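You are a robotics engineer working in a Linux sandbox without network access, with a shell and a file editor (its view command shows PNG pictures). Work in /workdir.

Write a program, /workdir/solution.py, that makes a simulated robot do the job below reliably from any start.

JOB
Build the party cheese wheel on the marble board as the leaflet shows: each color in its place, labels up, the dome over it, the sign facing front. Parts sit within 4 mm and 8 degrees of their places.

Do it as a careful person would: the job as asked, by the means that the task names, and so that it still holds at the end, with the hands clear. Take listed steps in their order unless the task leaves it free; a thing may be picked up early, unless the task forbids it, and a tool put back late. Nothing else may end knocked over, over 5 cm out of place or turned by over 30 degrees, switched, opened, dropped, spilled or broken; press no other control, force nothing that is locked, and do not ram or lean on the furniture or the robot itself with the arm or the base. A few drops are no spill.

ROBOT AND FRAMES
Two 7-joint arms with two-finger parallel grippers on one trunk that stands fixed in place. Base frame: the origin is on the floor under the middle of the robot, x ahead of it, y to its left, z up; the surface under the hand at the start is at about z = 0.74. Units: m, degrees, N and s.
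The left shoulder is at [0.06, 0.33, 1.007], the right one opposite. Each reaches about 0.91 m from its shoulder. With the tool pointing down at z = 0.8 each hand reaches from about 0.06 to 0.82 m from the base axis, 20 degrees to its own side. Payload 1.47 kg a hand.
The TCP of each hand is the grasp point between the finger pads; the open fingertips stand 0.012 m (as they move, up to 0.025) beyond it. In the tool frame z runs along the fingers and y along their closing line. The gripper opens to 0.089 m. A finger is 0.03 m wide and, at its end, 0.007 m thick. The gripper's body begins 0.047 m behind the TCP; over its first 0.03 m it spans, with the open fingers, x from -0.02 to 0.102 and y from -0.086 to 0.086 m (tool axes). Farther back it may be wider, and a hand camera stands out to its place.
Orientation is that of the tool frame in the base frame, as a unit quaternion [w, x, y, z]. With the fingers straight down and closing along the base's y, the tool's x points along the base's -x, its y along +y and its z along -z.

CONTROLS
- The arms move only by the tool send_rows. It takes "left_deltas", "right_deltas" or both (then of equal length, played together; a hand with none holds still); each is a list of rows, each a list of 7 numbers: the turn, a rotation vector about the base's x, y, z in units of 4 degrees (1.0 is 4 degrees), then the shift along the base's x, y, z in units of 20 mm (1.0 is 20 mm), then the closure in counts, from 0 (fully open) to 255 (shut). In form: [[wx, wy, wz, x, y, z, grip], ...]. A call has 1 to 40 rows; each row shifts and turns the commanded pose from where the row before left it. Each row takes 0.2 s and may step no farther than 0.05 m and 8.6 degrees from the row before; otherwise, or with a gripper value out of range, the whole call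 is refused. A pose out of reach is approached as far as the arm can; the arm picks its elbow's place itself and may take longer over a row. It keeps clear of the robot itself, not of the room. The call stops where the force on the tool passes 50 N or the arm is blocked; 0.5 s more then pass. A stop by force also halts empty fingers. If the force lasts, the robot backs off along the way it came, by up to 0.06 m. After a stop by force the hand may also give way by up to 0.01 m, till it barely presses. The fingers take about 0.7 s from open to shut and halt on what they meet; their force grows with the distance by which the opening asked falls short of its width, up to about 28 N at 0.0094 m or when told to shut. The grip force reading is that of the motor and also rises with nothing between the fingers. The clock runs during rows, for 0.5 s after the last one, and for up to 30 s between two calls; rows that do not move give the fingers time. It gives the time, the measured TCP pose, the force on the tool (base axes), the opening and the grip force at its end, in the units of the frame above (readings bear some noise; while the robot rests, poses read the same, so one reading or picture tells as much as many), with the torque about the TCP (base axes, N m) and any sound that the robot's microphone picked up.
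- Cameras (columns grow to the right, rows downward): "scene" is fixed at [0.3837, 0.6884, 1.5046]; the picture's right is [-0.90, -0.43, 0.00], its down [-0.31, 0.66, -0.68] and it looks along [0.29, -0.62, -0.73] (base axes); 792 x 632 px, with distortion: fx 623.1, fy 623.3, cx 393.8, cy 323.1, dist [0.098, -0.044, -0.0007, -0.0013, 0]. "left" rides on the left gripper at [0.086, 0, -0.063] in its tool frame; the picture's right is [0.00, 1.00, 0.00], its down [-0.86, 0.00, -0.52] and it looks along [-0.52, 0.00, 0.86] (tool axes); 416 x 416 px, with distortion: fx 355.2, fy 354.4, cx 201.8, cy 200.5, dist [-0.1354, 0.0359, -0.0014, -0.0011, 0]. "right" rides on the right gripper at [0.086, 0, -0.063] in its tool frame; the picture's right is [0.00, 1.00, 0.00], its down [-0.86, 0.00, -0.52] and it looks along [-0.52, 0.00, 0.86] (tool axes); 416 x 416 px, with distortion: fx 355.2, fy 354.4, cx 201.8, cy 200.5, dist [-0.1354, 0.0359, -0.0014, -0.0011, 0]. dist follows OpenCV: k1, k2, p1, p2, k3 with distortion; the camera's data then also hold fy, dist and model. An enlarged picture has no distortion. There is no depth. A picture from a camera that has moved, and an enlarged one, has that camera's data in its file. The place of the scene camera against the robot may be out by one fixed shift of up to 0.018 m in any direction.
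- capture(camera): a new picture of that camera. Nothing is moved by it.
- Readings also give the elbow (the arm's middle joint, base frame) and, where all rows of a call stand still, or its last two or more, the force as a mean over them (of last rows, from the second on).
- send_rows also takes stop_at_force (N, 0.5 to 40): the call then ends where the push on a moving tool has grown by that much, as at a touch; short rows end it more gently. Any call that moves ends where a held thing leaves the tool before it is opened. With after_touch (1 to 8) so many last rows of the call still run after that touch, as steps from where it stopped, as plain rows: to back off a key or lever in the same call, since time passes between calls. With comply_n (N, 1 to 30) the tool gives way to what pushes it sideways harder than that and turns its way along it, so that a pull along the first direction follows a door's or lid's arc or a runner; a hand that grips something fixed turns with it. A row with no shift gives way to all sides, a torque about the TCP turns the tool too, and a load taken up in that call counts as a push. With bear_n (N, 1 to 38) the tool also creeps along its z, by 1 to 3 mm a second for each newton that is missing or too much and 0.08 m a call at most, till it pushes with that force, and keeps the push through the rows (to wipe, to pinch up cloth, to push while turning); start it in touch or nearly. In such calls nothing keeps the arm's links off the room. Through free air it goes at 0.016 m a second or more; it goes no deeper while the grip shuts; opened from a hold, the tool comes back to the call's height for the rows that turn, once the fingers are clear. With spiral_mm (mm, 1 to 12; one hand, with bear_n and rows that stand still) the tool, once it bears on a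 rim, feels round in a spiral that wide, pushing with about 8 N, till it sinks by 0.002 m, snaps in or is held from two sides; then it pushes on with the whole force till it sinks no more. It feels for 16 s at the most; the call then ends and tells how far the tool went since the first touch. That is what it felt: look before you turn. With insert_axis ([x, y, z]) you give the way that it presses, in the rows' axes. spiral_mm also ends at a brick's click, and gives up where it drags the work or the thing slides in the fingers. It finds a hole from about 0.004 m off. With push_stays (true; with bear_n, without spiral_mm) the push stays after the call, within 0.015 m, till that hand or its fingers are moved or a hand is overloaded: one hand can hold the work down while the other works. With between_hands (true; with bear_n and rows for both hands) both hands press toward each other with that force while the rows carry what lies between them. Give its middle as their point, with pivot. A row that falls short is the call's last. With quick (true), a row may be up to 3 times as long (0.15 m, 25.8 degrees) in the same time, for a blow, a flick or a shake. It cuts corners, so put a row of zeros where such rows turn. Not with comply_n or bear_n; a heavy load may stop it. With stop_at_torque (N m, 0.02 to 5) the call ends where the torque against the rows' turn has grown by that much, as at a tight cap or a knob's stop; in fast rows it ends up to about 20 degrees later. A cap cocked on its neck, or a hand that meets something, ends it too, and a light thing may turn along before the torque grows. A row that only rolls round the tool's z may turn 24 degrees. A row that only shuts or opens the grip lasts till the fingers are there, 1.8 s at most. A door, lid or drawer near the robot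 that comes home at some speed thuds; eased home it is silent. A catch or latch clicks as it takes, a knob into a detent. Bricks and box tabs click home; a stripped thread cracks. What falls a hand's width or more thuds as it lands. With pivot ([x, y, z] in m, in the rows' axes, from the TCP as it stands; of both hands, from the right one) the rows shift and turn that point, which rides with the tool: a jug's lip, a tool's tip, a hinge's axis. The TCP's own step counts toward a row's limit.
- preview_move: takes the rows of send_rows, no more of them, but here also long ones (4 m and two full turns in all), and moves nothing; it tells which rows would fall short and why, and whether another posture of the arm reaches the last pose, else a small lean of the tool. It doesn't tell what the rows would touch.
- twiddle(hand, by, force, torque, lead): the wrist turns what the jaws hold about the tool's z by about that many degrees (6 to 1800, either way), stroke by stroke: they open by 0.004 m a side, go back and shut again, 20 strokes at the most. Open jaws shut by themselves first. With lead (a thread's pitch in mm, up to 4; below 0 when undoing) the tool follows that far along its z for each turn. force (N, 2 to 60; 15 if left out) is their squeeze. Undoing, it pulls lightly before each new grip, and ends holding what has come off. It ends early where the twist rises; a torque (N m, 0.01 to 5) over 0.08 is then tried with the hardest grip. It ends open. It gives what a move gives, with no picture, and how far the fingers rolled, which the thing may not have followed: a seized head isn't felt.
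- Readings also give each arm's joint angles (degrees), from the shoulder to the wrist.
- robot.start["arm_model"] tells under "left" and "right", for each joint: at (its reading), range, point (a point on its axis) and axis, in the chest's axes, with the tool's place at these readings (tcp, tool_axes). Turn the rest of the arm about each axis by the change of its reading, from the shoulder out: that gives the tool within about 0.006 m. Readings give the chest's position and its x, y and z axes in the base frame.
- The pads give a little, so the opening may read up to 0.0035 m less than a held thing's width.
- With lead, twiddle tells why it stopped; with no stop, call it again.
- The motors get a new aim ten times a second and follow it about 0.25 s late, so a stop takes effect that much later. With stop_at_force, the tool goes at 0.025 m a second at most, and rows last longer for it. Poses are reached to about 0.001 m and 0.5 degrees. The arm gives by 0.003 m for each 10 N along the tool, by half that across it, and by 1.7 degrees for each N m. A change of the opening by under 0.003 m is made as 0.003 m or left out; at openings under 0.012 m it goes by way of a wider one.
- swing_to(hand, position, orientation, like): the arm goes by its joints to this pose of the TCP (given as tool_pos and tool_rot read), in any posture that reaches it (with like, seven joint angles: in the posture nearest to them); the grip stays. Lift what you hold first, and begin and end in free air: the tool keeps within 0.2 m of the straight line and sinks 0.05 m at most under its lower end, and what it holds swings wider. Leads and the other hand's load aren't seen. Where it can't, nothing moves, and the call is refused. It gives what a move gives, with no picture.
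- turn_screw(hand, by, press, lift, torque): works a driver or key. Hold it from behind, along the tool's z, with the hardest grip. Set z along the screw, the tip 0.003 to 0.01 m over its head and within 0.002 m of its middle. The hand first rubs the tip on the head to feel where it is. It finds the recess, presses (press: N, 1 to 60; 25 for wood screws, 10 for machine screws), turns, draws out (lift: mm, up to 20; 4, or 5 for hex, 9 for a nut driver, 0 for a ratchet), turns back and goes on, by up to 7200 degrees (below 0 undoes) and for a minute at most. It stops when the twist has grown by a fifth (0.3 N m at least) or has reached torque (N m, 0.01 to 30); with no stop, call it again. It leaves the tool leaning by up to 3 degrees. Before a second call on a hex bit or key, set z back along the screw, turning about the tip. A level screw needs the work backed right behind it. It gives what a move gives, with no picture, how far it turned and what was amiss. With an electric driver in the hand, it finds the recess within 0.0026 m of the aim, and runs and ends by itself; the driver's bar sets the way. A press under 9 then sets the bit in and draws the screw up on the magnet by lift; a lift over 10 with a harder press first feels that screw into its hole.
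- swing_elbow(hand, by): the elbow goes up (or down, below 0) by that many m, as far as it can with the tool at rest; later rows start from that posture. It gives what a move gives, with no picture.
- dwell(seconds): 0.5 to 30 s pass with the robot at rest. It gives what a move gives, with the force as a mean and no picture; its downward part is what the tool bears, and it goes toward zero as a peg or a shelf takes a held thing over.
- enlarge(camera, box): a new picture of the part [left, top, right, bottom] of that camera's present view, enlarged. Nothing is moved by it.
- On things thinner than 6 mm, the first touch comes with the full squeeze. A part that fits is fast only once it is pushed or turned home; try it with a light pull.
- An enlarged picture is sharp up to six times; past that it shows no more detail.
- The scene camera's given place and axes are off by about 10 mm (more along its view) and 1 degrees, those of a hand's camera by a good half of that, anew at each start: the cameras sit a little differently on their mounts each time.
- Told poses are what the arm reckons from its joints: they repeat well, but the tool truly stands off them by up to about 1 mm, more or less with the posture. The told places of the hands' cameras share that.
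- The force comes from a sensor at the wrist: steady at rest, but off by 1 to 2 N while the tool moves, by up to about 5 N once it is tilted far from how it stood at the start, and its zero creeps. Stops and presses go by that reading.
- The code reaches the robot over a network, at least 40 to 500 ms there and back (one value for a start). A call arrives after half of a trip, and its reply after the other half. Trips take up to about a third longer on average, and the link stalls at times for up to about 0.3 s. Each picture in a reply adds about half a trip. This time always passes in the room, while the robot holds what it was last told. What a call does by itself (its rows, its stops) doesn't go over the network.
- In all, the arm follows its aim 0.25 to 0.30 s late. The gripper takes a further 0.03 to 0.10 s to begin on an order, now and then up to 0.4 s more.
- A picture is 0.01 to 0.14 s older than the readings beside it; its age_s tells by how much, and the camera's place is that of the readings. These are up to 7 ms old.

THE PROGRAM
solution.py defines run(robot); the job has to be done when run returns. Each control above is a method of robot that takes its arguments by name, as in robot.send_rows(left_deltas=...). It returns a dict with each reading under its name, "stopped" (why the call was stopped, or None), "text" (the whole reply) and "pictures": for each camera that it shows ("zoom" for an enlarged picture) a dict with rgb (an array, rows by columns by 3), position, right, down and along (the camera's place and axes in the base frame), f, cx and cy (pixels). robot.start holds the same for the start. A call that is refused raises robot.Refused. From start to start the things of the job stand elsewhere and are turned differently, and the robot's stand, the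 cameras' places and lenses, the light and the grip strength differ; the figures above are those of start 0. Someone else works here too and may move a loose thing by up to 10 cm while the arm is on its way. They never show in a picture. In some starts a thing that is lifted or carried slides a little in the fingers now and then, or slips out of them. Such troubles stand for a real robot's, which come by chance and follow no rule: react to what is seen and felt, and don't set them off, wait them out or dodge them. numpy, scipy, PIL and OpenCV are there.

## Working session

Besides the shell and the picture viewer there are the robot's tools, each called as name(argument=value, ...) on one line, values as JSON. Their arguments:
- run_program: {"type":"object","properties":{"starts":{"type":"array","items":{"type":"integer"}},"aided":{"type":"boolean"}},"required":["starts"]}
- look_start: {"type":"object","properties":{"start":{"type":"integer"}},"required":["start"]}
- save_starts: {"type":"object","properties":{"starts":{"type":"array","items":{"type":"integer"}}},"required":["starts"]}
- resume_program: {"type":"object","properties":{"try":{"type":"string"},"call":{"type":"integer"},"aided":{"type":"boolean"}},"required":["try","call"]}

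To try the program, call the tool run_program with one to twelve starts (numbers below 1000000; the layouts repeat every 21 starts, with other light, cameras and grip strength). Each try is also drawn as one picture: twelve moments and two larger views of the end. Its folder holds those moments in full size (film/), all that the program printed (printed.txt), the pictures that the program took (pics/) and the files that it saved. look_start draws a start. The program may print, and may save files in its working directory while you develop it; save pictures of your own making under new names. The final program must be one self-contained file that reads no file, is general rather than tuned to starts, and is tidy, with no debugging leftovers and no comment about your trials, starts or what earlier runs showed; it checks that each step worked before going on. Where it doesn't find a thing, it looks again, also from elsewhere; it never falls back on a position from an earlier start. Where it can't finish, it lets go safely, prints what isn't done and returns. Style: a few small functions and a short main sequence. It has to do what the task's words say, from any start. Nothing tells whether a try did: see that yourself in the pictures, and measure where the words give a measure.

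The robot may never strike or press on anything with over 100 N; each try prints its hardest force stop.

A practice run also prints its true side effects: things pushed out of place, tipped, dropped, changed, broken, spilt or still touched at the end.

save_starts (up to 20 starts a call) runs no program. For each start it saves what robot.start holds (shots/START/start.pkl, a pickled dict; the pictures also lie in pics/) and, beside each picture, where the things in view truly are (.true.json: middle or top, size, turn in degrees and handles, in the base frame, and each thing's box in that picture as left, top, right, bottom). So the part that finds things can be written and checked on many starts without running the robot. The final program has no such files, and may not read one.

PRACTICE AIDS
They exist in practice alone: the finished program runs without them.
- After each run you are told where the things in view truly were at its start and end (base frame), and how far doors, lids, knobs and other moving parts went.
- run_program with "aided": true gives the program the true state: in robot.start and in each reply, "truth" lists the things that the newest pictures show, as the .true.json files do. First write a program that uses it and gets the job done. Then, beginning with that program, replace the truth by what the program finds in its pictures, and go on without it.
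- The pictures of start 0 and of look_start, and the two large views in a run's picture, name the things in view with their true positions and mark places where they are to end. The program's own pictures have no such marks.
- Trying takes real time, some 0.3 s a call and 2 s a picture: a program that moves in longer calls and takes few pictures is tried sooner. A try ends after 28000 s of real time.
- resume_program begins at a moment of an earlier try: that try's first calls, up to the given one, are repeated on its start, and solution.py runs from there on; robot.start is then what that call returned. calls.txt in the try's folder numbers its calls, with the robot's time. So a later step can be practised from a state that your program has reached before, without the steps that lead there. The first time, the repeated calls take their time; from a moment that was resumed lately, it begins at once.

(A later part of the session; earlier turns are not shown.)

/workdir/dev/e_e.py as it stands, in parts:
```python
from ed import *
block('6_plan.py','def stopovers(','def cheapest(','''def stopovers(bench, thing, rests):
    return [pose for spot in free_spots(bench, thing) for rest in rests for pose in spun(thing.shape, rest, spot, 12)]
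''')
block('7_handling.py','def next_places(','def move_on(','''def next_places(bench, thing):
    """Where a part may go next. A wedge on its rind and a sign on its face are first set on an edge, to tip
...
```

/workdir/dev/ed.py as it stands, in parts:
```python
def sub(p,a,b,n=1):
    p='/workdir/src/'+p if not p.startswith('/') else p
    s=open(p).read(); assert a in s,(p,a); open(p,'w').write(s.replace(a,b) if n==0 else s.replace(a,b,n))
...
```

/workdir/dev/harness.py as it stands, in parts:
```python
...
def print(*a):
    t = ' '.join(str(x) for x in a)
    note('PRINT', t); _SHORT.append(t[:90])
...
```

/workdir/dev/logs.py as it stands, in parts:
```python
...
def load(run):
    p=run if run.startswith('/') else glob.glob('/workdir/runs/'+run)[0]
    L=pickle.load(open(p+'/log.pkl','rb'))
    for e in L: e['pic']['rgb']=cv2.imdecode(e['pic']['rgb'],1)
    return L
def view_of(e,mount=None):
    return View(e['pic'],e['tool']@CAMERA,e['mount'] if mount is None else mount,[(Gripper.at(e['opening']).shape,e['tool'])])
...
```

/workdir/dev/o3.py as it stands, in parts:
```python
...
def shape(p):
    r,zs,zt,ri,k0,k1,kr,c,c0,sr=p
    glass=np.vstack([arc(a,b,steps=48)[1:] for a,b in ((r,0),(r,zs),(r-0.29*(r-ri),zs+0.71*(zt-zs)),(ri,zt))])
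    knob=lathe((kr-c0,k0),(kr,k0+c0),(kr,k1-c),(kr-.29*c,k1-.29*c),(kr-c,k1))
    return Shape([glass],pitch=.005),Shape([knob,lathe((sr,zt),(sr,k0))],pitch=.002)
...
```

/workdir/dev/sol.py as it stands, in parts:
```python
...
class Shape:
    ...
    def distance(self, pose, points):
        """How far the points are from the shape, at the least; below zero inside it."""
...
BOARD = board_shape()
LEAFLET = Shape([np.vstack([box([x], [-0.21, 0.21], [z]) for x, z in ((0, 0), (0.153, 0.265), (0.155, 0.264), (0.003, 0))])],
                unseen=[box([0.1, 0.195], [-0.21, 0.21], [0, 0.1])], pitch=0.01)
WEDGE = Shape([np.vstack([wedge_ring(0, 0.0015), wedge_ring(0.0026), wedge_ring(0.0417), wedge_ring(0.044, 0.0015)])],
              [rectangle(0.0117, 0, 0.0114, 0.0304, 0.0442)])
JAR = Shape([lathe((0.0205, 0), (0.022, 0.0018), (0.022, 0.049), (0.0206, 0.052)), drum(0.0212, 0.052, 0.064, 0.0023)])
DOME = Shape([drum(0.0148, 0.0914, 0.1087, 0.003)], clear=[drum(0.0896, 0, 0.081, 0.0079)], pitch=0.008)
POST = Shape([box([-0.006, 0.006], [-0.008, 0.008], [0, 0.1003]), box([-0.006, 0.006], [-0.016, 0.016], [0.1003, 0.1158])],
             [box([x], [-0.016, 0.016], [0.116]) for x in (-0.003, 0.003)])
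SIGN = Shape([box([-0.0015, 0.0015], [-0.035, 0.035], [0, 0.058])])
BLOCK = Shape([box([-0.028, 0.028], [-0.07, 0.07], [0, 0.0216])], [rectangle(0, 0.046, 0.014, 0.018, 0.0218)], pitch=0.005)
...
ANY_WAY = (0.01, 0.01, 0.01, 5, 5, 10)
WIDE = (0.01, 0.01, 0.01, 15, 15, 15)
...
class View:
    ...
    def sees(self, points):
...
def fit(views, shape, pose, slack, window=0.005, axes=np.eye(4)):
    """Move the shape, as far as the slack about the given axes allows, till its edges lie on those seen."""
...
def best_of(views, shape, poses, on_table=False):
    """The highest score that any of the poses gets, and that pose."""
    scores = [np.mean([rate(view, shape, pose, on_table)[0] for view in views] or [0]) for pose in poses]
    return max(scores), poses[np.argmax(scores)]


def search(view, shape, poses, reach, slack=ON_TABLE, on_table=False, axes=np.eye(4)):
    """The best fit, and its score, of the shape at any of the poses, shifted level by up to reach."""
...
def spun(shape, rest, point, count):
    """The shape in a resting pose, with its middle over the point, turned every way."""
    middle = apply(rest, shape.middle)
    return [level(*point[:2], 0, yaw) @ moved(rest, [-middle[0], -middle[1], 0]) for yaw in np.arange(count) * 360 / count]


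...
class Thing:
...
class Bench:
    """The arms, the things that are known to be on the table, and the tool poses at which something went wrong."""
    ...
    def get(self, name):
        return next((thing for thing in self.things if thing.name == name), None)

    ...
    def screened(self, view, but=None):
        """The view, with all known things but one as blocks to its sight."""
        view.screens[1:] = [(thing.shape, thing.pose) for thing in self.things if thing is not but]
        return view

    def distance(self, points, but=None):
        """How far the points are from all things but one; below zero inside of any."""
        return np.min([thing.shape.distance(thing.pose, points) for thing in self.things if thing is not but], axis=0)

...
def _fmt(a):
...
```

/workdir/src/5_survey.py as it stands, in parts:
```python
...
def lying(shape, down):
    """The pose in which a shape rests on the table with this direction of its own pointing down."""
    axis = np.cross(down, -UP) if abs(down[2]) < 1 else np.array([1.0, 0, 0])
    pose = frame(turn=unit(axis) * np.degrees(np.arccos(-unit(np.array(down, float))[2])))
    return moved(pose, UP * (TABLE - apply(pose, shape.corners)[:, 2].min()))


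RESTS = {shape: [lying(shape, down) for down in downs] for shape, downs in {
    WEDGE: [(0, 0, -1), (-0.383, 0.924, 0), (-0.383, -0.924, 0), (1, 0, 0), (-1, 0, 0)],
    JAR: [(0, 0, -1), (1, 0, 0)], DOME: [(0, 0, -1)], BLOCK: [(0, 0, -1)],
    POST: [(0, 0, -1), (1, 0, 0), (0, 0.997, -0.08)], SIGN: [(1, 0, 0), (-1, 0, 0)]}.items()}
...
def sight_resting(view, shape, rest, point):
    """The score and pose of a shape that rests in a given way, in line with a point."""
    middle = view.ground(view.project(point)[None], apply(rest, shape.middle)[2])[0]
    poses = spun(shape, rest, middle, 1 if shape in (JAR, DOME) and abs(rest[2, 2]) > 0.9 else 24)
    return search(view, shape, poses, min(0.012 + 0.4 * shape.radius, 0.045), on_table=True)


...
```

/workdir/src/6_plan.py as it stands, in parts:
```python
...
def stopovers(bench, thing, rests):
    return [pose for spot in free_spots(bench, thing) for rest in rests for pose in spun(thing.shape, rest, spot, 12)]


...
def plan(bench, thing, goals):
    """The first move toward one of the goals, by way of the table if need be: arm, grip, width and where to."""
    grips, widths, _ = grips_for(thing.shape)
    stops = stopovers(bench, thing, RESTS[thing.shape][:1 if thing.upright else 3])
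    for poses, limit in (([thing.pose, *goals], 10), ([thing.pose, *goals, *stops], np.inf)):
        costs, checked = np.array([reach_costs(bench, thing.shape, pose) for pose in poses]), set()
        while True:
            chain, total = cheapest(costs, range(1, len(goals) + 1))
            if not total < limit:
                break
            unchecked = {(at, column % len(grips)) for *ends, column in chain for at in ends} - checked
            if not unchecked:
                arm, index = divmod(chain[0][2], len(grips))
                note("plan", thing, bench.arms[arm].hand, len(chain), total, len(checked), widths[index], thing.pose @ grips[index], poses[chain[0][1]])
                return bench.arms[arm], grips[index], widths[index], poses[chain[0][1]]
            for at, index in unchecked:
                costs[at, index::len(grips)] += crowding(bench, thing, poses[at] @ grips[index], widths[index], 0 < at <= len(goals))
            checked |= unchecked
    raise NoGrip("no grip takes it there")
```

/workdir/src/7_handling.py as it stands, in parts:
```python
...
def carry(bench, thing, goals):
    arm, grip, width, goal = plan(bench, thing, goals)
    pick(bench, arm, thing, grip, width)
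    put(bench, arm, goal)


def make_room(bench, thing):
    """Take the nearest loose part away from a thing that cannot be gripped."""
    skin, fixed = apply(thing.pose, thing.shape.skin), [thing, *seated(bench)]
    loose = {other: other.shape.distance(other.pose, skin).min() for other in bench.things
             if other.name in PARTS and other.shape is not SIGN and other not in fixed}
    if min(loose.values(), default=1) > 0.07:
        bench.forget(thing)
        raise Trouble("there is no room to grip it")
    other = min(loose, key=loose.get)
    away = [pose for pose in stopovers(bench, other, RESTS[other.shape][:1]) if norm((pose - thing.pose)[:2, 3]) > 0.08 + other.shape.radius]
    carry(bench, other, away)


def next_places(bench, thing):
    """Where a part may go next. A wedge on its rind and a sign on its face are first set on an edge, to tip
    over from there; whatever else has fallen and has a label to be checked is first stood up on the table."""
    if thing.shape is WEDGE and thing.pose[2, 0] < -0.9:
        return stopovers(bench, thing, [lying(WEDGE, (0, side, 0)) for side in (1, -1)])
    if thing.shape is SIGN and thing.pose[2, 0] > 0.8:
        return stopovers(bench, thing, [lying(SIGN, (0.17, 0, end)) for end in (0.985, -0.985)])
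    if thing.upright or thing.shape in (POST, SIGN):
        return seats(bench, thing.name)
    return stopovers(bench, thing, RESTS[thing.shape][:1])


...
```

```bash
cd /workdir && sed -n 60,130p src/4_bench.py; sed -n 1,115p src/5_survey.py
```

```text
                gaps.append((thing.shape.distance(thing.pose, points) - room).min())
                gaps.append(hand.shape.distance(tool, apply(thing.pose, thing.shape.skin)).min())
        return min(gaps)

    def is_clear(self, arm, tool):
        return self.clearance(tool, arm.opening, arm.load, arm.grip) > 0.012

    def way(self, arm, goal):
        """The lowest clear way to a tool pose on which the wrist does not flip: up, across and down."""
        start, far = arm.pose, len(line(arm.hand, arm.pose, goal)) > 4
        lowest = TABLE + 0.16 if far and not arm.load else min(start[2, 3], goal[2, 3])
        for height in np.arange(lowest, 1.2, 0.015):
            ends = [moved(pose, UP * max(0, height - pose[2, 3])) for pose in (start, goal)]
            across = [ends[0], *(drawn_in(arm.hand, pose) for pose in line(arm.hand, *ends))]
            flips = far and height < 1.05 and wrist_bend(arm.hand, np.array(across))[0].min() < 12
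            if not flips and all(self.is_clear(arm, pose) for pose in across[1:-1]):
                return [start, *line(arm.hand, start, ends[0]), *across[1:], *line(arm.hand, across[-1], goal)]
        raise Trouble("there is no clear way for the arm")

    def keeps_to(self, arm, poses, postures):
        """Whether one swing from the first posture to the last stays near the poses and clear of things."""
        marks = np.array([[0, 0, 0.03], [0.1, 0, -0.06], [0, 0, -0.15]])
        tools = [arm.linkage(joints)[0] for joints in np.linspace(postures[0], postures[-1], len(poses))]
        strays = [norm(apply(tool, marks) - apply(pose, marks), axis=1).max() for tool, pose in zip(tools, poses)]
        return max(strays) < 0.035 and all(stray < 0.003 or self.clearance(tool, arm.opening, arm.load, arm.grip) > 0.008 + stray / 4
                                           for tool, stray in zip(tools, strays))

    def travel(self, arm, goal):
        """Take an arm to a tool pose in as few swings as are safe. With a load they are short, and so slow."""
        if arm.flipped and not arm.load:
            arm.unfold()
        poses = self.way(arm, goal)
        postures, at = list(arm.postures(poses)), 0
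        while at < len(poses) - 1:
            ends = range(min(at + (10 if arm.load else 30), len(poses) - 1), at + 1, -1)
            at = next((end for end in ends if self.keeps_to(arm, poses[at:end + 1], postures[at:end + 1])), at + 1)
            arm.swing(poses[at], postures[at])
        arm.rest()
        if gap(arm.pose, goal)[0] > 0.01:
            raise Trouble("the arm fell short")

    def park(self, arm):
        if gap(arm.pose, arm.home)[0] > 0.02:
            self.travel(arm, arm.home)

    def go(self, arm, goal):
        """Take an arm to a tool pose, with the other one out of its way."""
        self.park(self.arms[1 - self.arms.index(arm)])
        self.travel(arm, goal)

    def face(self, arm, target, distance, **how):
        """Aim the camera at the target; tell whether there was a pose for that."""
        for pose in viewpoints(arm.hand, target, distance, **how):
            if self.clearance(pose, arm.opening) > 0.03:
                self.go(arm, pose)
                return True
        return False

    def look_round(self, target, radius, bearings=(0, 70, -70, 180)):
        """Slanting pictures of a place from those sides that the nearer arm can reach."""
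        arm = self.nearest_arm(target)
        return [arm.picture(target, radius) for bearing in bearings
                if self.face(arm, target, 0.28, bearing=bearing, slants=(32, 40, 24, 48))]

    def overlook(self, arm, x, y):
        """A picture from high above a place."""
        bearing = np.degrees(np.arctan2(y - SHOULDER[arm.hand][1], x - SHOULDER[arm.hand][0]))
        self.go(arm, drawn_in(arm.hand, level(x, y, TABLE + 0.44, 180 + bearing) @ DOWN @ level(yaw=90) @ inv(CAMERA)))
        return arm.picture()


# ---------------------------------------------------------------- finding things

# The cheeses in the leaflet's order: the pocket's angle from the socket, and the top's colour against the label's.
CHEESES = {"swiss": (45, (0.76, 0.58, 0.07)), "pepper": (0, (0.02, 0.02, 0.02)), "cheddar": (-45, (0.72, 0.21, 0.02)),
           "sage": (-90, (0.11, 0.25, 0.08)), "brie": (-135, (0.78, 0.78, 0.8)), "edam": (180, (0.53, 0.01, 0.02)),
           "smoked": (135, (0.21, 0.07, 0.02)), "wine": (90, (0.1, 0.02, 0.11))}
PARTS = {**dict.fromkeys(CHEESES, WEDGE), "jar": JAR, "dome": DOME, "post": POST, "sign": SIGN}
LOOKOUTS = [(0.74, 0.34), (0.44, 0.32), (0.44, 0), (0.74, 0), (0.74, -0.32), (0.44, -0.3),
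            (0.6, -0.46), (0.84, -0.45), (0.58, -0.16), (0.58, 0.17), (0.6, 0.5), (0.84, 0.47)]
CALIBRATION_VIEWS = [dict(distance=0.31, slants=(32, 40, 24), bearing=55), dict(distance=0.34, rolls=[-90]), dict(distance=0.28, rolls=[0]),
                     dict(distance=0.34, rolls=[90]), dict(distance=0.31, slants=(32, 40, 24), bearing=-55)]
JAR_LABEL = 134
LABEL = box(np.linspace(0.0075, 0.016, 7), np.linspace(-0.014, 0.014, 15), [0.044])
WRITING = box(np.linspace(0.0075, 0.016, 18), np.linspace(-0.014, 0.014, 57), [0.044])


def turned_over(shape, pose, axis):
    return pose @ frame(shape.middle, 180 * np.eye(3)[axis]) @ level(*-shape.middle)


def lying(shape, down):
    """The pose in which a shape rests on the table with this direction of its own pointing down."""
    axis = np.cross(down, -UP) if abs(down[2]) < 1 else np.array([1.0, 0, 0])
    pose = frame(turn=unit(axis) * np.degrees(np.arccos(-unit(np.array(down, float))[2])))
    return moved(pose, UP * (TABLE - apply(pose, shape.corners)[:, 2].min()))


RESTS = {shape: [lying(shape, down) for down in downs] for shape, downs in {
    WEDGE: [(0, 0, -1), (-0.383, 0.924, 0), (-0.383, -0.924, 0), (1, 0, 0), (-1, 0, 0)],
    JAR: [(0, 0, -1), (1, 0, 0)], DOME: [(0, 0, -1)], BLOCK: [(0, 0, -1)],
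    POST: [(0, 0, -1), (1, 0, 0), (0, 0.997, -0.08)], SIGN: [(1, 0, 0), (-1, 0, 0)]}.items()}


def seats(bench, name):
    """The poses in which a part is in its place."""
    board = bench.get("board").pose
    if name in CHEESES:
        return [board @ level(yaw=CHEESES[name][0]) @ level(WEDGE_RADIUS, 0, 0.02)]
    if name == "jar":
        return [board @ level(z=0.02, yaw=180)]
    if name == "dome":
        return [board @ level(z=0.02, yaw=yaw) for yaw in range(0, 360, 15)]
    if name == "post":
        return [board @ level(SOCKET, 0, 0.024, yaw) for yaw in (0, 180)]
    post = bench.get("post").pose if in_place(bench, "post") else seats(bench, "post")[0]
    return [post @ SIGN_IN_POST @ level(yaw=0 if post[:3, 0] @ board[:3, 0] > 0 else 180)]


def in_place(bench, name):
    thing = bench.get(name)
    if not thing or name == "sign" and not in_place(bench, "post"):
        return False
    return any(distance < 0.0035 and angle < 7.6 for distance, angle in (gap(thing.pose, seat) for seat in seats(bench, name)))


def out_of_place(bench, names):
    return [name for name in names if not in_place(bench, name)]


def seated(bench):
    return [bench.get(name) for name in PARTS if in_place(bench, name)]


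def sight_board(view, poses, reach):
    """The board's score and pose in the picture of a camera that may be well off its told place."""
    sight = unit(view.eye - poses[0][:3, 3])
    _, pose = search(view, BOARD, [moved(pose, depth * sight) for depth in (0, -0.012, 0.012) for pose in poses], reach, ANY_WAY)
    fits = [fit([view], BOARD, fit([view], BOARD, moved(pose, depth * sight), ANY_WAY, window), ANY_WAY, 0.002)
            for depth, window in ((0, 0.004), (0, 0.012), (-0.01, 0.012), (0.01, 0.012))]
    return best_of([view], BOARD, fits)


def find_board(bench, arm):
    for x, y in ((0.62, -0.04), (0.55, 0.1), (0.55, -0.2), (0.45, 0)):
        view = bench.overlook(arm, x, y)
        for pixel, _ in itertools.islice(blobs(view), 4):
            score, pose = sight_board(view, spun(BOARD, level(z=TABLE), view.ground(pixel[None], TABLE + 0.02)[0], 36), 0.045)
            if score > 0.65:
                return level(*pose[:2, 3], TABLE, heading(pose))
    raise GiveUp("the board was not found")


def find_leaflet(bench, arm):
    """The leaflet stands behind the board."""
    behind = [bench.get("board").pose @ level(0.215, 0, 0, yaw) for yaw in range(-12, 13, 3)]
    for distance in (0.55, 0.62, 0.48):
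        if bench.face(arm, apply(behind[4], LEAFLET.middle * [0.6, 0, 0.6]), distance, slants=range(32, 60, 8)):
            score, pose = search(arm.picture(), LEAFLET, behind, 0.06)
            note("leaflet", score, pose)
            if score > 0.5:
                bench.things.append(Thing("leaflet", LEAFLET, pose))
                return
    raise GiveUp("the leaflet was not found")


def calibrate(bench, arm):
    """Find how the camera sits on the hand, from views of the board from several sides; tell whether they agree."""
    board, marks, sightings = bench.get("board"), BOARD.skin[::5], []
    for how in CALIBRATION_VIEWS:
        if bench.face(arm, board.middle, **how):
            view = arm.picture(board.middle, 0.18)
            score, pose = sight_board(view, [board.pose @ level(yaw=yaw) for yaw in (0, -2, 2)], 0.036)
            note("sighting", score, pose)
            if score > 0.75:
                sightings.append((view.told, apply(inv(view.pose) @ pose, marks)))

    def misfit(values):
        mount, place, slips = frame(values[:3], values[3:6]), level(*values[6:8], TABLE, values[8]), values[9:].reshape(-1, 6)
        pairs = [(apply(inv(told @ frame(slip[:3] * 0.0004, slip[3:] * 0.05) @ mount) @ place, marks), seen)
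                 for (told, seen), slip in zip(sightings, slips)]
        angles = np.array([a[:, :2] / a[:, 2:] - b[:, :2] / b[:, 2:] for a, b in pairs])
        return np.r_[angles.ravel() / 0.002, values[:3] / 0.008, values[3:6] / 0.5, values[9:]]
```

```bash
cd /workdir && cat dev/inj3.py dev/t_rind.py dev/t_plan.py dev/logs.py dev/harness.py dev/notes.py dev/t_show.py dev/ed.py; ls; ls runs 2>/dev/null | tail -30
```

```text
# ================================================================ DEV FAULT INJECTION (whole job)
_DROPS = {}
def _let_slip(arm, turn=0.0, side=0.0):
    note('INJECT', arm.load.name, turn, side, arm.pose @ inv(arm.grip))
    if turn:
        p = arm.pose @ frame(turn=(0, turn, 0))
        if strain(arm.hand, p) < np.inf: arm.shift_to(p)
    if side:
        a = _RNG.uniform(0, 6.3); arm.shift_to(moved(arm.pose, side * np.array([np.cos(a), np.sin(a), 0]) + 0.02 * UP * _B.is_clear(arm, arm.pose) * 0))
    shut = arm.closure
    arm.set_opening(arm.width + 0.012); arm.rest(2); arm.shift_to(moved(arm.pose, 0.03 * UP)); arm.closure = shut; arm.rest(3)
_swing = Arm.swing
def _bad_swing(self, pose, posture):
    _swing(self, pose, posture)
    d = _DROPS.get(self.load.name) if self.load else None
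    if d and d[0] == 'way' and norm((self.pose[:3, 3] - _B.get('board').middle)[:2]) < d[1]:
        _DROPS.pop(self.load.name); _let_slip(self, d[2], d[3])
Arm.swing = _bad_swing
_rise = Arm.rise
def _bad_rise(self, height):
    _rise(self, height)
    d = _DROPS.get(self.load.name) if self.load else None
    if d and d[0] == 'rise':
        _DROPS.pop(self.load.name); _let_slip(self, d[2], d[3])
Arm.rise = _bad_rise
_whole = run
def run(robot):
    global _RNG
    _RNG = np.random.default_rng(int(abs(robot.start['left_tool_pos'][0]) * 1e4) + 1)
    u = _RNG.uniform
    for name in [*_RNG.permutation(list(CHEESES))[:2], *_RNG.permutation(['jar', 'dome', 'post'])[:1]]:
        _DROPS[str(name)] = ('way', u(0.13, 0.2), 0.0, u(0, 0.012))
    _DROPS['sign'] = ('rise', 0, u(-20, 20), u(0.003, 0.01))
    _whole(robot)
from t_plan import *
SH=dict(WEDGE=WEDGE,JAR=JAR,DOME=DOME,POST=POST,SIGN=SIGN,BLOCK=BLOCK,BOARD=BOARD,LEAFLET=LEAFLET)
L=load('022_start13')
for i in (48,75):
    b=Bench(R); b.things=[Thing(n,SH[s],p) for n,s,p in L[i]['things']]
    th=b.get('swiss'); print(th.pose.round(3),[(t.name,t.middle[:2].round(2).tolist()) for t in b.things])
    grips,widths,costs=grips_for(WEDGE)
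    c=reach_costs(b,WEDGE,th.pose); ok=np.flatnonzero(np.isfinite(c)); 
    cr={k:crowding(b,th,th.pose@grips[k%len(grips)],widths[k%len(grips)]) for k in ok}
    print(len(ok),sum(np.isfinite(v) for v in cr.values()))
    print(sorted({(widths[k%len(grips)],round(np.degrees(np.arcsin((th.pose@grips[k%len(grips)])[2,0]))),round(np.degrees(np.arcsin((th.pose@grips[k%len(grips)])[2,1])))) for k in ok if np.isfinite(cr[k])}))
    print(len(next_places(b,th)))
    try: print(plan(b,th,next_places(b,th)))
    except Trouble as t: print(t)
from logs import *
import sol,json,sys,time
sol.QUIET=True
class R: start=pickle.load(open('/workdir/shots/0/start.pkl','rb'))
def truth(s):
    T={}
    for f in glob.glob(f'/workdir/shots/{s%21}/pics/*true*'):
        for t in json.load(open(f))['things']: T[t['name']]=t
    return T
def bench_for(s):
    b=Bench(R)
    for n,t in truth(s).items():
        r=true_pose(t)
        if r:
            name=n.split()[0] if r[0] is WEDGE else {JAR:'jar',DOME:'dome',POST:'post',SIGN:'sign',BOARD:'board'}[r[0]]
            p=r[1]
            if name!='sign': p[2,3]=TABLE
            b.things.append(Thing(name,r[0],p))
    if b.get('sign'): b.things.append(Thing('block',BLOCK,b.get('sign').pose@inv(SIGN_IN_BLOCK)))
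    b.things.append(Thing('leaflet',LEAFLET,b.get('board').pose@level(.198,-.065,0,1)))
    return b
if __name__=='__main__':
  for s in eval(sys.argv[1]):
    b=bench_for(s); out=[]; t0=time.time()
    for n in PARTS:
        th=b.get(n)
        if not th: out.append(n+':missing'); continue
        for k in range(4):
            t=time.time()
            try: arm,grip,w,goal=plan(b,th,seats(b,n))
            except Trouble: out.append(n+':FAIL'); th.pose=seats(b,n)[0]; break
            l=sol._NOTES[-1].split(); tool=goal@grip
            e=early_release(b,th,tool,w)
            th.pose=goal
            ok=in_place(b,n)
            if float(l[4])>6.5 or not ok or e or time.time()-t>3 or n in('post','sign','dome'): out.append(f"{n}:{arm.hand[0]}{float(l[4]):.1f}/w{w*1000:.0f}/l{np.degrees(np.arcsin(tool[2,0])):.0f}"+(f"/e{e*1000:.0f}" if e else '')+('' if ok else '>')+(f'({time.time()-t:.0f}s)' if time.time()-t>3 else ''))
            if ok: break
    print(s,*out,flush=True)
import pickle, glob, numpy as np, cv2
from sol import *
from mont import mont
def load(run):
    p=run if run.startswith('/') else glob.glob('/workdir/runs/'+run)[0]
    L=pickle.load(open(p+'/log.pkl','rb'))
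    for e in L: e['pic']['rgb']=cv2.imdecode(e['pic']['rgb'],1)
    return L
def view_of(e,mount=None):
    return View(e['pic'],e['tool']@CAMERA,e['mount'] if mount is None else mount,[(Gripper.at(e['opening']).shape,e['tool'])])
def draw(e,view,items,scale=1):
    im=cv2.resize(e['pic']['rgb'],None,fx=scale,fy=scale,interpolation=cv2.INTER_CUBIC).copy()
    for shape,pose,col in items:
        _,px,_,_,_=view.outline(shape,pose)
        for p in px: cv2.circle(im,(int((p[0]+.5)*scale*8),int((p[1]+.5)*scale*8)),6,col,-1,cv2.LINE_AA,3)
    return im
def true_pose(t):
    n=t['name']; c=t['centre']
    if 'cheese piece' in n: return WEDGE,level(c[0],c[1],c[2]-0.022,t['yaw']-90)
    if 'jar' in n: return JAR,level(c[0],c[1],c[2]-0.032,t['yaw']-90)
    if 'dome' in n: return DOME,level(c[0],c[1],c[2]-0.0545,t['yaw'])
    if 'post' in n: return POST,level(c[0],c[1],c[2]-0.058,t['yaw']+90)
    if 'sign' in n: return SIGN,level(c[0],c[1],c[2]-0.029,t['yaw']+90)
    if 'board' in n: return BOARD,level(c[0]-0.018,c[1],TABLE,t['yaw']+90)


# ================================================================ DEV HARNESS
import pickle as _pickle, time as _time, traceback as _tb, builtins as _bi, sys as _sys
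_LOG = []
_TAG = ['']
_SHORT = []
def print(*a):
    t = ' '.join(str(x) for x in a)
    note('PRINT', t); _SHORT.append(t[:90])
_View_init = View.__init__
def _view_init(self, picture, told, mount, screens):
    _View_init(self, picture, told, mount, screens)
    self.picture = picture
View.__init__ = _view_init
_Bench_init = Bench.__init__
def _bench_init(self, robot):
    global _B
    _Bench_init(self, robot); _B = self
Bench.__init__ = _bench_init
_Arm_picture = Arm.picture
def _picture(self, target=None, radius=0.0):
    view = _Arm_picture(self, target, radius)
    f = _sys._getframe(1); callers = []
    while f and len(callers) < 3: callers.append(f.f_code.co_name); f = f.f_back
    pic = dict(view.picture); pic['rgb'] = cv2.imencode('.png', pic['rgb'])[1]
    _LOG.append(dict(hand=self.hand, tag=_TAG[0], caller='<'.join(callers), pic=pic, mount=self.mount.copy(), tool=self.pose, opening=self.opening,
                     target=None if target is None else np.array(target), radius=radius, truth=_R.last_truth, call=_R.calls,
                     things=[(t.name, _NAMES.get(t.shape, 'LEAFLET'), t.pose.copy()) for t in _B.things],
                     load=self.load.name if self.load else None, grip=self.grip))
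    return view
Arm.picture = _picture
class _Robot:
    def __init__(self, robot):
        self._r = robot; self.start = robot.start; self.Refused = robot.Refused; self.calls = 0; self.last_truth = robot.start.get('truth'); self.states = []; self.seen = {t['name']: t for t in robot.start.get('truth') or []}
    def __getattr__(self, name):
        f = getattr(self._r, name)
        def call(**k):
            self.calls += 1
            try:
                r = f(**k)
            except self.Refused as e:
                note('REFUSED', name, str(e)[:300]); raise
            if r.get('truth') is not None:
                self.last_truth = r['truth']
                for t in r['truth']:
                    o = self.seen.get(t['name'])
                    held = any(a.load and (a.load.name in t['name'] or a.load.name == 'wedge') for a in _B.arms) and not (t['name'] == 'sign post' and any(a.load and a.load.name == 'sign' for a in _B.arms))
                    if o and not held and (norm(np.subtract(o['centre'], t['centre'])) > 0.0018 or abs(wrap(o['yaw'] - t['yaw'])) > 2.5):
                        note('   truth', t['name'][:8], o['centre'], o['yaw'], '->', t['centre'], t['yaw'], 'tilt', t['tilt'])
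                    if not o or norm(np.subtract(o['centre'], t['centre'])) > 0.0018 or abs(wrap(o['yaw'] - t['yaw'])) > 2.5: self.seen[t['name']] = t
            if name != 'enlarge': self.states.append((self.calls, name, k, {a: b for a, b in r.items() if a not in ('pictures', 'text', 'truth')}))
            if r.get('stopped') and 'as much as was asked' not in r['stopped']: note('STOPPED', name, r['stopped'][:300])
            for l in r.get('text', '').split('\n'):
                if 'sound' in l or 'heard' in l: note('SOUND', l[:200])
            return r
        return call
_run = run
def run(robot):
    global _R
    _R = _Robot(robot)
    t = _time.process_time()
    try:
        _run(_R)
    except Exception:
        note(_tb.format_exc()); _SHORT.append('CRASH ' + _tb.format_exc()[-300:])
    finally:
        _pickle.dump(_LOG, open('log.pkl', 'wb'))
        _pickle.dump(_R.states, open('states.pkl', 'wb'))
        note('calls', _R.calls, 'pictures', len(_LOG), 'cpu', round(_time.process_time() - t))
        open('notes.txt', 'w').write('\n'.join(_NOTES) + '\n')
        _bi.print(' | '.join(_SHORT[-8:]))


# ================================================================ DEV NOTES
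_NOTES = []
_NAMES = {WEDGE: 'WEDGE', JAR: 'JAR', DOME: 'DOME', POST: 'POST', SIGN: 'SIGN', BLOCK: 'BLOCK', BOARD: 'BOARD'}
def _fmt(a):
    if isinstance(a, Thing): return a.name
    if isinstance(a, Shape): return _NAMES.get(a, '?')
    if isinstance(a, np.ndarray) and a.shape == (4, 4):
        if a[2, 2] < -0.3 and a[2, 3] > 0: return f"<{a[0,3]*1000:.1f} {a[1,3]*1000:.1f} {a[2,3]*1000:.1f} yaw {heading(a):.1f} lean {np.degrees(np.arcsin(np.clip(a[2,0],-1,1))):.0f}/{np.degrees(np.arcsin(np.clip(a[2,1],-1,1))):.0f}>"
        return f"<{a[0,3]*1000:.1f} {a[1,3]*1000:.1f} {a[2,3]*1000:.1f} yaw {heading(a):.1f} tilt {np.degrees(np.arccos(np.clip(a[2,2],-1,1))):.1f}>"
    if isinstance(a, np.ndarray): return str(a.round(4).tolist())
    if isinstance(a, float): return f"{a:.4g}"
    return str(a)
def note(*args):
    g = globals()
    line = (f"[c{g['_R'].calls} p{len(g['_LOG'])-1}] " if '_R' in g else '') + ' '.join(_fmt(a) for a in args)
    _NOTES.append(line)
    if '_R' not in g and not g.get('QUIET'): print(line)
from logs import *
import sys
L=load(sys.argv[1]); ims=[]; idx=eval(sys.argv[2]); S=int(sys.argv[3]) if len(sys.argv)>3 else 500; mode=sys.argv[4] if len(sys.argv)>4 else 'n'
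SH=dict(WEDGE=WEDGE,JAR=JAR,DOME=DOME,POST=POST,SIGN=SIGN,BLOCK=BLOCK,BOARD=BOARD,LEAFLET=LEAFLET)
for i in idx:
    e=L[i]; v=view_of(e); it=[]
    if 'n' in mode and i+1<len(L): it+=[(SH[s],p,(255,0,0)) for n,s,p in L[i+1]['things'] if n!=e['load']]
    if 'g' in mode and e['load']: it+=[(SH[[s for n,s,p in e['things'] if n==e['load']][0]],e['tool']@inv(L[i+1]['grip'] if L[i+1]['grip'] is not None else e['grip']),(255,255,0))]
    if 't' in mode: it+=[(*true_pose(t),(0,255,0)) for t in e['truth'] or [] if true_pose(t)]
    im=cv2.resize(draw(e,v,it),(S,S),interpolation=cv2.INTER_AREA); cv2.putText(im,f"{i} {e['hand'][0]} {e['caller'][:22]}",(4,14),0,.5,(255,255,0)); ims.append(im)
C=min(len(ims),2000//S); ims+=[0*ims[0]]*(-len(ims)%C)
cv2.imwrite('m1.png',np.vstack([np.hstack(ims[k:k+C]) for k in range(0,len(ims),C)])[:,:,::-1])
def sub(p,a,b,n=1):
    p='/workdir/src/'+p if not p.startswith('/') else p
    s=open(p).read(); assert a in s,(p,a); open(p,'w').write(s.replace(a,b) if n==0 else s.replace(a,b,n))
def block(p,start,end,new):
    p='/workdir/src/'+p
    s=open(p).read(); i=s.index(start); j=s.index(end,i+1) if end else len(s); open(p,'w').write(s[:i]+new+s[j:])
dev
pics
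runs
shots
solution.py
src
start0
017_start18
017_start19
017_start20
017_start9
018_start0
018_start2
018_start4
018_start6
019_start0
019_start3
019_start4
019_start5
019_start7
019_start9
020_start1
020_start10
020_start14
020_start17
020_start3
020_start7
021_start0
021_start3
021_start4
021_start9
022_start0
022_start10
022_start13
022_start18
022_start3
022_start7
```

```bash
cd /workdir/dev && python3 - <<'E'
from ed import *
sub('6_plan.py',"RESTS[thing.shape][:1 if thing.upright else 3]","RESTS[thing.shape][:1 if thing.upright else 4]")
sub('7_handling.py',"[lying(WEDGE, (0, side, 0)) for side in (1, -1)]","[lying(WEDGE, (0.26, side, 0)) for side in (0.966, -0.966)]")
sub('7_handling.py',"""    away = [pose for pose in stopovers(bench, other, RESTS[other.shape][:1]) if norm((pose - thing.pose)[:2, 3]) > 0.08 + other.shape.radius]
    carry(bench, other, away)
""","""    spots = stopovers(bench, other, RESTS[other.shape][:1])
    carry(bench, other, [pose for pose in spots if other.shape.distance(pose, skin).min() > 0.075])
""")
E
./build.sh && time python3 t_rind.py; grep -n "dome\|inspect\|PRINT\|INJECT" ../runs/022_start3/notes.txt | sed -n 1,80p | cut -c1-220 | tail -50
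```

```text
[[-0.057  0.99   0.133  0.64 ]
 [-0.005  0.133 -0.991 -0.27 ]
 [-0.998 -0.057 -0.003  0.766]
 [ 0.     0.     0.     1.   ]] [('board', [0.62, -0.1]), ('leaflet', [0.9, -0.13]), ('smoked', [0.67, 0.09]), ('dome', [0.85, 0.23]), ('pepper', [0.46, 0.07]), ('cheddar', [0.41, 0.16]), ('wine', [0.44, -0.27]), ('brie', [0.4, -0.07]), ('jar', [0.73, -0.26]), ('block', [0.76, -0.45]), ('sage', [0.55, -0.48]), ('edam', [0.53, -0.36]), ('post', [0.65, -0.38]), ('sign', [0.76, -0.47]), ('swiss', [0.64, -0.29])]
16 5
[(np.float64(0.044), -18, 0), (np.float64(0.044), 27, 0)]
96
(<sol.Arm object at 0x7f9f5c3a6210>, array([[-5.00000000e-01, -2.22044605e-16,  8.66025404e-01,
        -8.51764541e-03],
       [ 8.66025404e-01,  6.12323400e-17,  5.00000000e-01,
        -8.76666667e-03],
       [-1.64051064e-16,  1.00000000e+00,  1.61680099e-16,
         2.20000000e-02],
       [ 0.00000000e+00,  0.00000000e+00,  0.00000000e+00,
         1.00000000e+00]]), np.float64(0.044), array([[-2.48878907e-01,  6.69860413e-02, -9.66215380e-01,
         5.41256738e-01],
       [ 9.33011445e-01, -2.51121093e-01, -2.57735989e-01,
         2.25670192e-01],
       [-2.59901776e-01, -9.65635059e-01, -1.11022302e-16,
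         7.72972690e-01],
       [ 0.00000000e+00,  0.00000000e+00,  0.00000000e+00,
         1.00000000e+00]]))
[[-0.058  0.989  0.134  0.641]
 [-0.006  0.134 -0.991 -0.27 ]
 [-0.998 -0.058 -0.002  0.766]
 [ 0.     0.     0.     1.   ]] [('board', [0.62, -0.1]), ('leaflet', [0.9, -0.13]), ('smoked', [0.67, 0.09]), ('dome', [0.85, 0.23]), ('pepper', [0.46, 0.07]), ('cheddar', [0.41, 0.16]), ('wine', [0.44, -0.27]), ('brie', [0.4, -0.07]), ('jar', [0.56, 0.14]), ('block', [0.76, -0.45]), ('sage', [0.55, -0.48]), ('edam', [0.54, -0.36]), ('post', [0.4, -0.4]), ('sign', [0.76, -0.47]), ('swiss', [0.64, -0.29])]
16 16
[(np.float64(0.044), -18, 0), (np.float64(0.044), -3, 0), (np.float64(0.044), 12, 0), (np.float64(0.044), 27, 0)]
96
(<sol.Arm object at 0x7f9f5c44c3e0>, array([[-5.00000000e-01, -2.22044605e-16,  8.66025404e-01,
        -1.38509787e-02],
       [ 8.66025404e-01,  6.12323400e-17,  5.00000000e-01,
        -8.76666667e-03],
       [-1.64051064e-16,  1.00000000e+00,  1.61680099e-16,
         2.20000000e-02],
       [ 0.00000000e+00,  0.00000000e+00,  0.00000000e+00,
         1.00000000e+00]]), np.float64(0.044), array([[-6.82041179e-01,  1.83572160e-01, -7.07899070e-01,
         5.35573780e-01],
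       [ 6.83572160e-01, -1.83984225e-01, -7.06313604e-01,
        -2.64461101e-01],
       [-2.59901776e-01, -9.65635059e-01, -1.11022302e-16,
         7.72972690e-01],
       [ 0.00000000e+00,  0.00000000e+00,  0.00000000e+00,
         1.00000000e+00]]))
54:[c143 p40] INJECT pepper 0 0.007445 <538.2 -52.5 798.9 yaw -14.4 tilt 0.2>
56:[c151 p41] PRINT pepper: it is not seen in the fingers
60:[c184 p48] inspect pepper 4 0.8921 0.8937 <503.4 -158.0 784.5 yaw 138.9 lean -0/0> <503.4 -157.9 784.6 yaw 138.9 lean -0/0>
112:[c322 p71] INJECT edam 0 0.0102 <544.0 -52.5 829.8 yaw 169.8 tilt 0.2>
114:[c330 p72] PRINT edam: it is not seen in the fingers
119:[c384 p86] inspect edam 4 0.8693 0.8685 <433.2 -34.6 759.0 yaw 70.2 tilt 89.9> <433.2 -34.6 758.9 yaw 69.7 tilt 89.7>
124:[c398 p90] inspect edam 4 0.8146 0.8143 <433.2 -34.6 758.4 yaw 70.2 tilt 90.0> <433.2 -34.6 758.3 yaw 70.0 tilt 89.9>
169:[c527 p113] inspect jar 3 0.8188 0.8369 <799.6 -427.2 740.5 yaw -0.5 tilt 0.0> <799.6 -427.3 740.8 yaw -11.3 tilt 0.1>
189:[c570 p127] plan dome left 1 4.2 2 0.03 <695.3 339.5 854.7 yaw 149.7 lean 15/-0> <600.0 4.3 760.0 yaw -0.0 tilt 0.0>
190:[c574 p128] locate dome 0.9346 <699.7 336.7 740.7 yaw -0.3 tilt 0.0>
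191:[c577 p129] locate dome 0.9532 <699.7 336.6 740.6 yaw -0.3 tilt 0.0>
192:[c579 p129] gripped dome 0.0297 0.03
193:[c581 p130] in hand dome 0.8892 0.9423 0.9423 [0.6625, 0.5437, 0.496] [-0.1415, 0.5465, -0.1127]
194:[c583 p130] INJECT dome 0 0.009781 <649.4 170.3 844.6 yaw 0.1 tilt 0.3>
195:[c592 p131] in hand dome -0.01974 0.2183 0.1019 [0.1112, 1.6834, 6.3317] [-1.1042, 0.9754, -0.8683]
196:[c592 p131] PRINT dome: it is not seen in the fingers
197:[c598 p132] in holder dome 0.2525 <596.2 -7.1 762.2 yaw -0.0 tilt 1.4>
200:[c651 p148] inspect dome 4 0.2163 0.3489 <655.4 183.6 740.1 yaw 0.5 tilt 0.0> <654.1 180.4 744.7 yaw -1.2 tilt 3.6>
204:[c710 p164] PRINT Stopped: the dome was not found.
205:[c712 p164] PRINT Not in place: dome, post, sign
real	0m3.886s
user	0m5.209s
sys	0m0.231s
```

```bash
cd /workdir/dev && python3 t_show.py 022_start3 "[143,144,145,146,147,148]" 500 n
```

```text
(no output)
```

View /workdir/dev/m1.png

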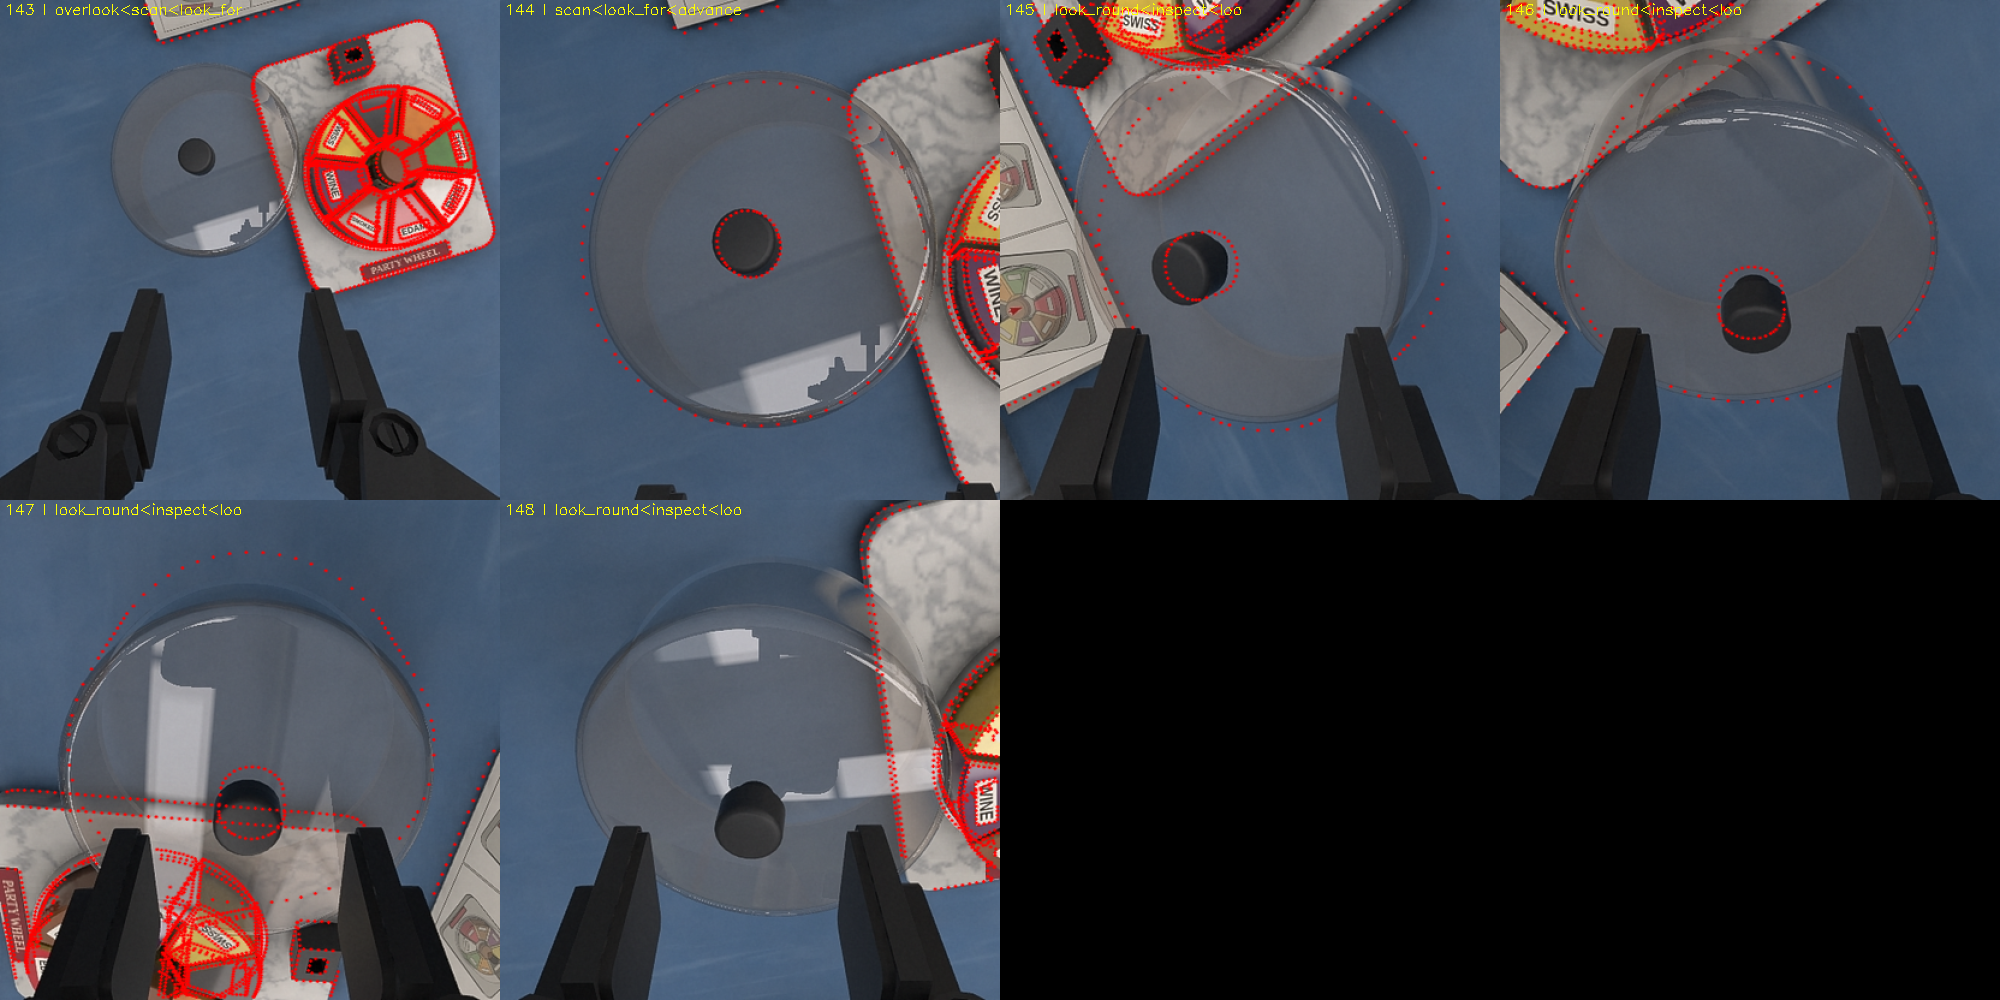

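```bash
cd /workdir/dev && cat > t_dome.py <<'E'
from t_plan import *
SH=dict(WEDGE=WEDGE,JAR=JAR,DOME=DOME,POST=POST,SIGN=SIGN,BLOCK=BLOCK,BOARD=BOARD,LEAFLET=LEAFLET)
L=load('022_start3')
b=Bench(R); b.things=[Thing(n,SH[s],p) for n,s,p in L[145]['things']]
th=b.get('dome'); views=[b.screened(view_of(L[i]),th) for i in range(145,149)]
print(sol._fmt(th.pose))
for w in (0.008,0.012,0.016,0.02,0.03):
    t=time.time(); p=fit(views,DOME,fit(views,DOME,th.pose,WIDE,w),ANY_WAY); print(w,best_of(views,DOME,[p])[0],sol._fmt(p),time.time()-t)
for r in ('022_start0','022_start3'):
  L=load(r)
  for i,e in enumerate(L):
    if e['caller'].startswith('scan<look_for') or e['caller'].startswith('overlook<scan<look'):
        t=[t for t in e['truth'] if 'dome' in t['name']]
        if t:
            v=view_of(e); c=np.array(t[0]['centre'])
            if v.sees(c[None])[0]:
                print(r,i,e['caller'],c,t[0]['tilt'],[round(sight_resting(v,DOME,lying(DOME,d),c)[0],2) for d in [(0,0,-1)]], [round(search(v,DOME,spun(DOME,lying(DOME,(s,0,-np.sqrt(1-s*s))),c,12),0.045,on_table=True)[0],2) for s in (0.13,0.26)])
E
python3 t_dome.py; grep -n "dome\|DOME\|PRINT\|INJECT" ../runs/022_start0/notes.txt | cut -c1-220 | tail -22
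```

```text
<655.5 186.3 740.0 yaw -0.8 tilt 0.0>
0.008 0.7566319247905466 <653.4 174.2 752.3 yaw 4.9 tilt 7.4> 0.12283849716186523
0.012 0.7377218401184283 <653.3 174.1 752.3 yaw -3.7 tilt 7.4> 0.1165153980255127
0.016 0.7374243475338887 <653.3 174.1 752.3 yaw -3.5 tilt 7.5> 0.12697911262512207
0.02 0.7298694507009512 <653.3 174.1 752.3 yaw -3.3 tilt 7.4> 0.12891077995300293
0.03 0.7542994991948554 <653.4 174.2 752.3 yaw -6.3 tilt 7.4> 0.13336658477783203
022_start0 123 overlook<scan<look_for [0.857 0.317 0.794] 0 [np.float64(0.93)] [np.float64(0.65), np.float64(0.62)]
022_start0 124 scan<look_for<advance [0.857 0.317 0.794] 0 [np.float64(0.94)] [np.float64(0.6), np.float64(0.55)]
022_start0 133 overlook<scan<look_for [0.754 0.151 0.806] 8 [np.float64(0.73)] [np.float64(0.73), np.float64(0.75)]
022_start0 134 scan<look_for<advance [0.754 0.151 0.806] 8 [np.float64(0.59)] [np.float64(0.72), np.float64(0.61)]
022_start0 135 scan<look_for<advance [0.754 0.151 0.806] 8 [np.float64(0.6)] [np.float64(0.72), np.float64(0.61)]
022_start0 136 scan<look_for<advance [0.754 0.151 0.806] 8 [np.float64(0.0)] [np.float64(0.0), np.float64(0.0)]
022_start0 143 overlook<scan<look_for [0.754 0.151 0.806] 8 [np.float64(0.64)] [np.float64(0.77), np.float64(0.72)]
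022_start0 144 scan<look_for<advance [0.754 0.151 0.806] 8 [np.float64(0.45)] [np.float64(0.81), np.float64(0.71)]
022_start0 146 overlook<scan<look_for [0.754 0.151 0.806] 8 [np.float64(0.62)] [np.float64(0.85), np.float64(0.8)]
022_start0 147 scan<look_for<advance [0.754 0.151 0.806] 8 [np.float64(0.54)] [np.float64(0.83), np.float64(0.75)]
022_start0 150 overlook<scan<look_for [0.754 0.151 0.806] 8 [np.float64(0.62)] [np.float64(0.78), np.float64(0.79)]
022_start0 151 scan<look_for<advance [0.754 0.151 0.806] 8 [np.float64(0.67)] [np.float64(0.66), np.float64(0.62)]
022_start0 152 scan<look_for<advance [0.754 0.151 0.806] 8 [np.float64(0.59)] [np.float64(0.68), np.float64(0.58)]
022_start0 153 scan<look_for<advance [0.754 0.151 0.806] 8 [np.float64(0.0)] [np.float64(0.0), np.float64(0.0)]
022_start0 154 scan<look_for<advance [0.754 0.151 0.806] 8 [np.float64(0.0)] [np.float64(0.0), np.float64(0.0)]
022_start3 133 overlook<scan<look_for [0.654 0.181 0.806] 7 [np.float64(-0.1)] [np.float64(-0.09), np.float64(-0.05)]
022_start3 143 overlook<scan<look_for [0.654 0.181 0.806] 7 [np.float64(0.71)] [np.float64(0.85), np.float64(0.6)]
022_start3 144 scan<look_for<advance [0.654 0.181 0.806] 7 [np.float64(0.63)] [np.float64(0.87), np.float64(0.58)]
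022_start3 157 overlook<scan<look_for [0.654 0.181 0.806] 7 [np.float64(0.0)] [np.float64(0.0), np.float64(0.0)]
022_start3 158 overlook<scan<look_for [0.654 0.181 0.806] 7 [np.float64(0.0)] [np.float64(0.0), np.float64(0.0)]
148:[c428 p92] PRINT wine: it is not seen in the fingers
187:[c545 p121] plan dome left 1 4.481 2 0.03 <791.5 364.0 852.7 yaw 149.9 lean 30/-0> <650.2 4.8 760.0 yaw 14.8 tilt 0.0>
190:[c550 p122] locate dome 0.1056 <809.8 361.2 740.2 yaw -0.1 tilt 0.0>
191:[c550 p122] PRINT dome: it is no longer where it was
192:[c554 p124] identified [0.864, 0.3119, 0.77] 0.1937 0.9377 DOME <857.4 316.8 740.1 yaw 0.6 tilt 0.1>
193:[c564 p127] inspect dome 3 0.8161 0.8161 <857.0 316.5 740.3 yaw 3.0 tilt 0.1> <857.0 316.4 740.3 yaw 2.8 tilt 0.2>
194:[c564 p127] plan dome left 1 4.928 2 0.03 <847.5 316.2 852.8 yaw -177.0 lean 30/0> <650.2 4.8 760.0 yaw -0.2 tilt 0.0>
195:[c568 p128] locate dome 0.9134 <857.1 316.6 740.6 yaw 3.0 tilt 0.0>
196:[c571 p129] locate dome 0.9242 <857.2 316.5 740.4 yaw 3.0 tilt 0.0>
197:[c573 p129] gripped dome 0.0296 0.03
198:[c575 p130] in hand dome 0.833 0.849 0.833 [-0.0, 0.0, 0.0] [-0.0, 0.0, 0.0]
199:[c577 p130] INJECT dome 0 0.008828 <758.9 167.6 845.8 yaw 1.6 tilt 0.3>
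201:[c586 p131] in hand dome -0.0223 0.2901 0.06892 [1.5394, -0.5332, -0.4501] [0.4311, 0.7624, 0.3533]
202:[c586 p131] PRINT dome: it is not seen in the fingers
203:[c592 p132] in holder dome 0.3733 <659.6 18.1 758.3 yaw -0.2 tilt 0.4>
207:[c614 p142] rummage DOME 5 1973 40 0.2296 <652.7 -7.5 878.4 yaw 19.8 lean 8/36>
209:[c632 p147] identified [0.7599, 0.1592, 0.77] 0.1559 0.5705 DOME <761.5 155.4 740.0 yaw 6.1 tilt 0.0>
210:[c647 p151] identified [0.749, 0.1675, 0.77] 0.1184 0.5837 DOME <756.7 141.2 739.9 yaw -7.8 tilt 0.0>
211:[c648 p152] identified [0.7968, 0.1639, 0.77] 0.08949 0.5743 DOME <756.6 141.3 739.9 yaw -8.9 tilt 0.0>
216:[c666 p161] rummage DOME 4 1980 40 0.3263 <887.3 31.7 861.2 yaw -9.5 lean 61/-1>
218:[c694 p168] PRINT Stopped: the dome was not found.
219:[c696 p168] PRINT Not in place: dome, post, sign
```

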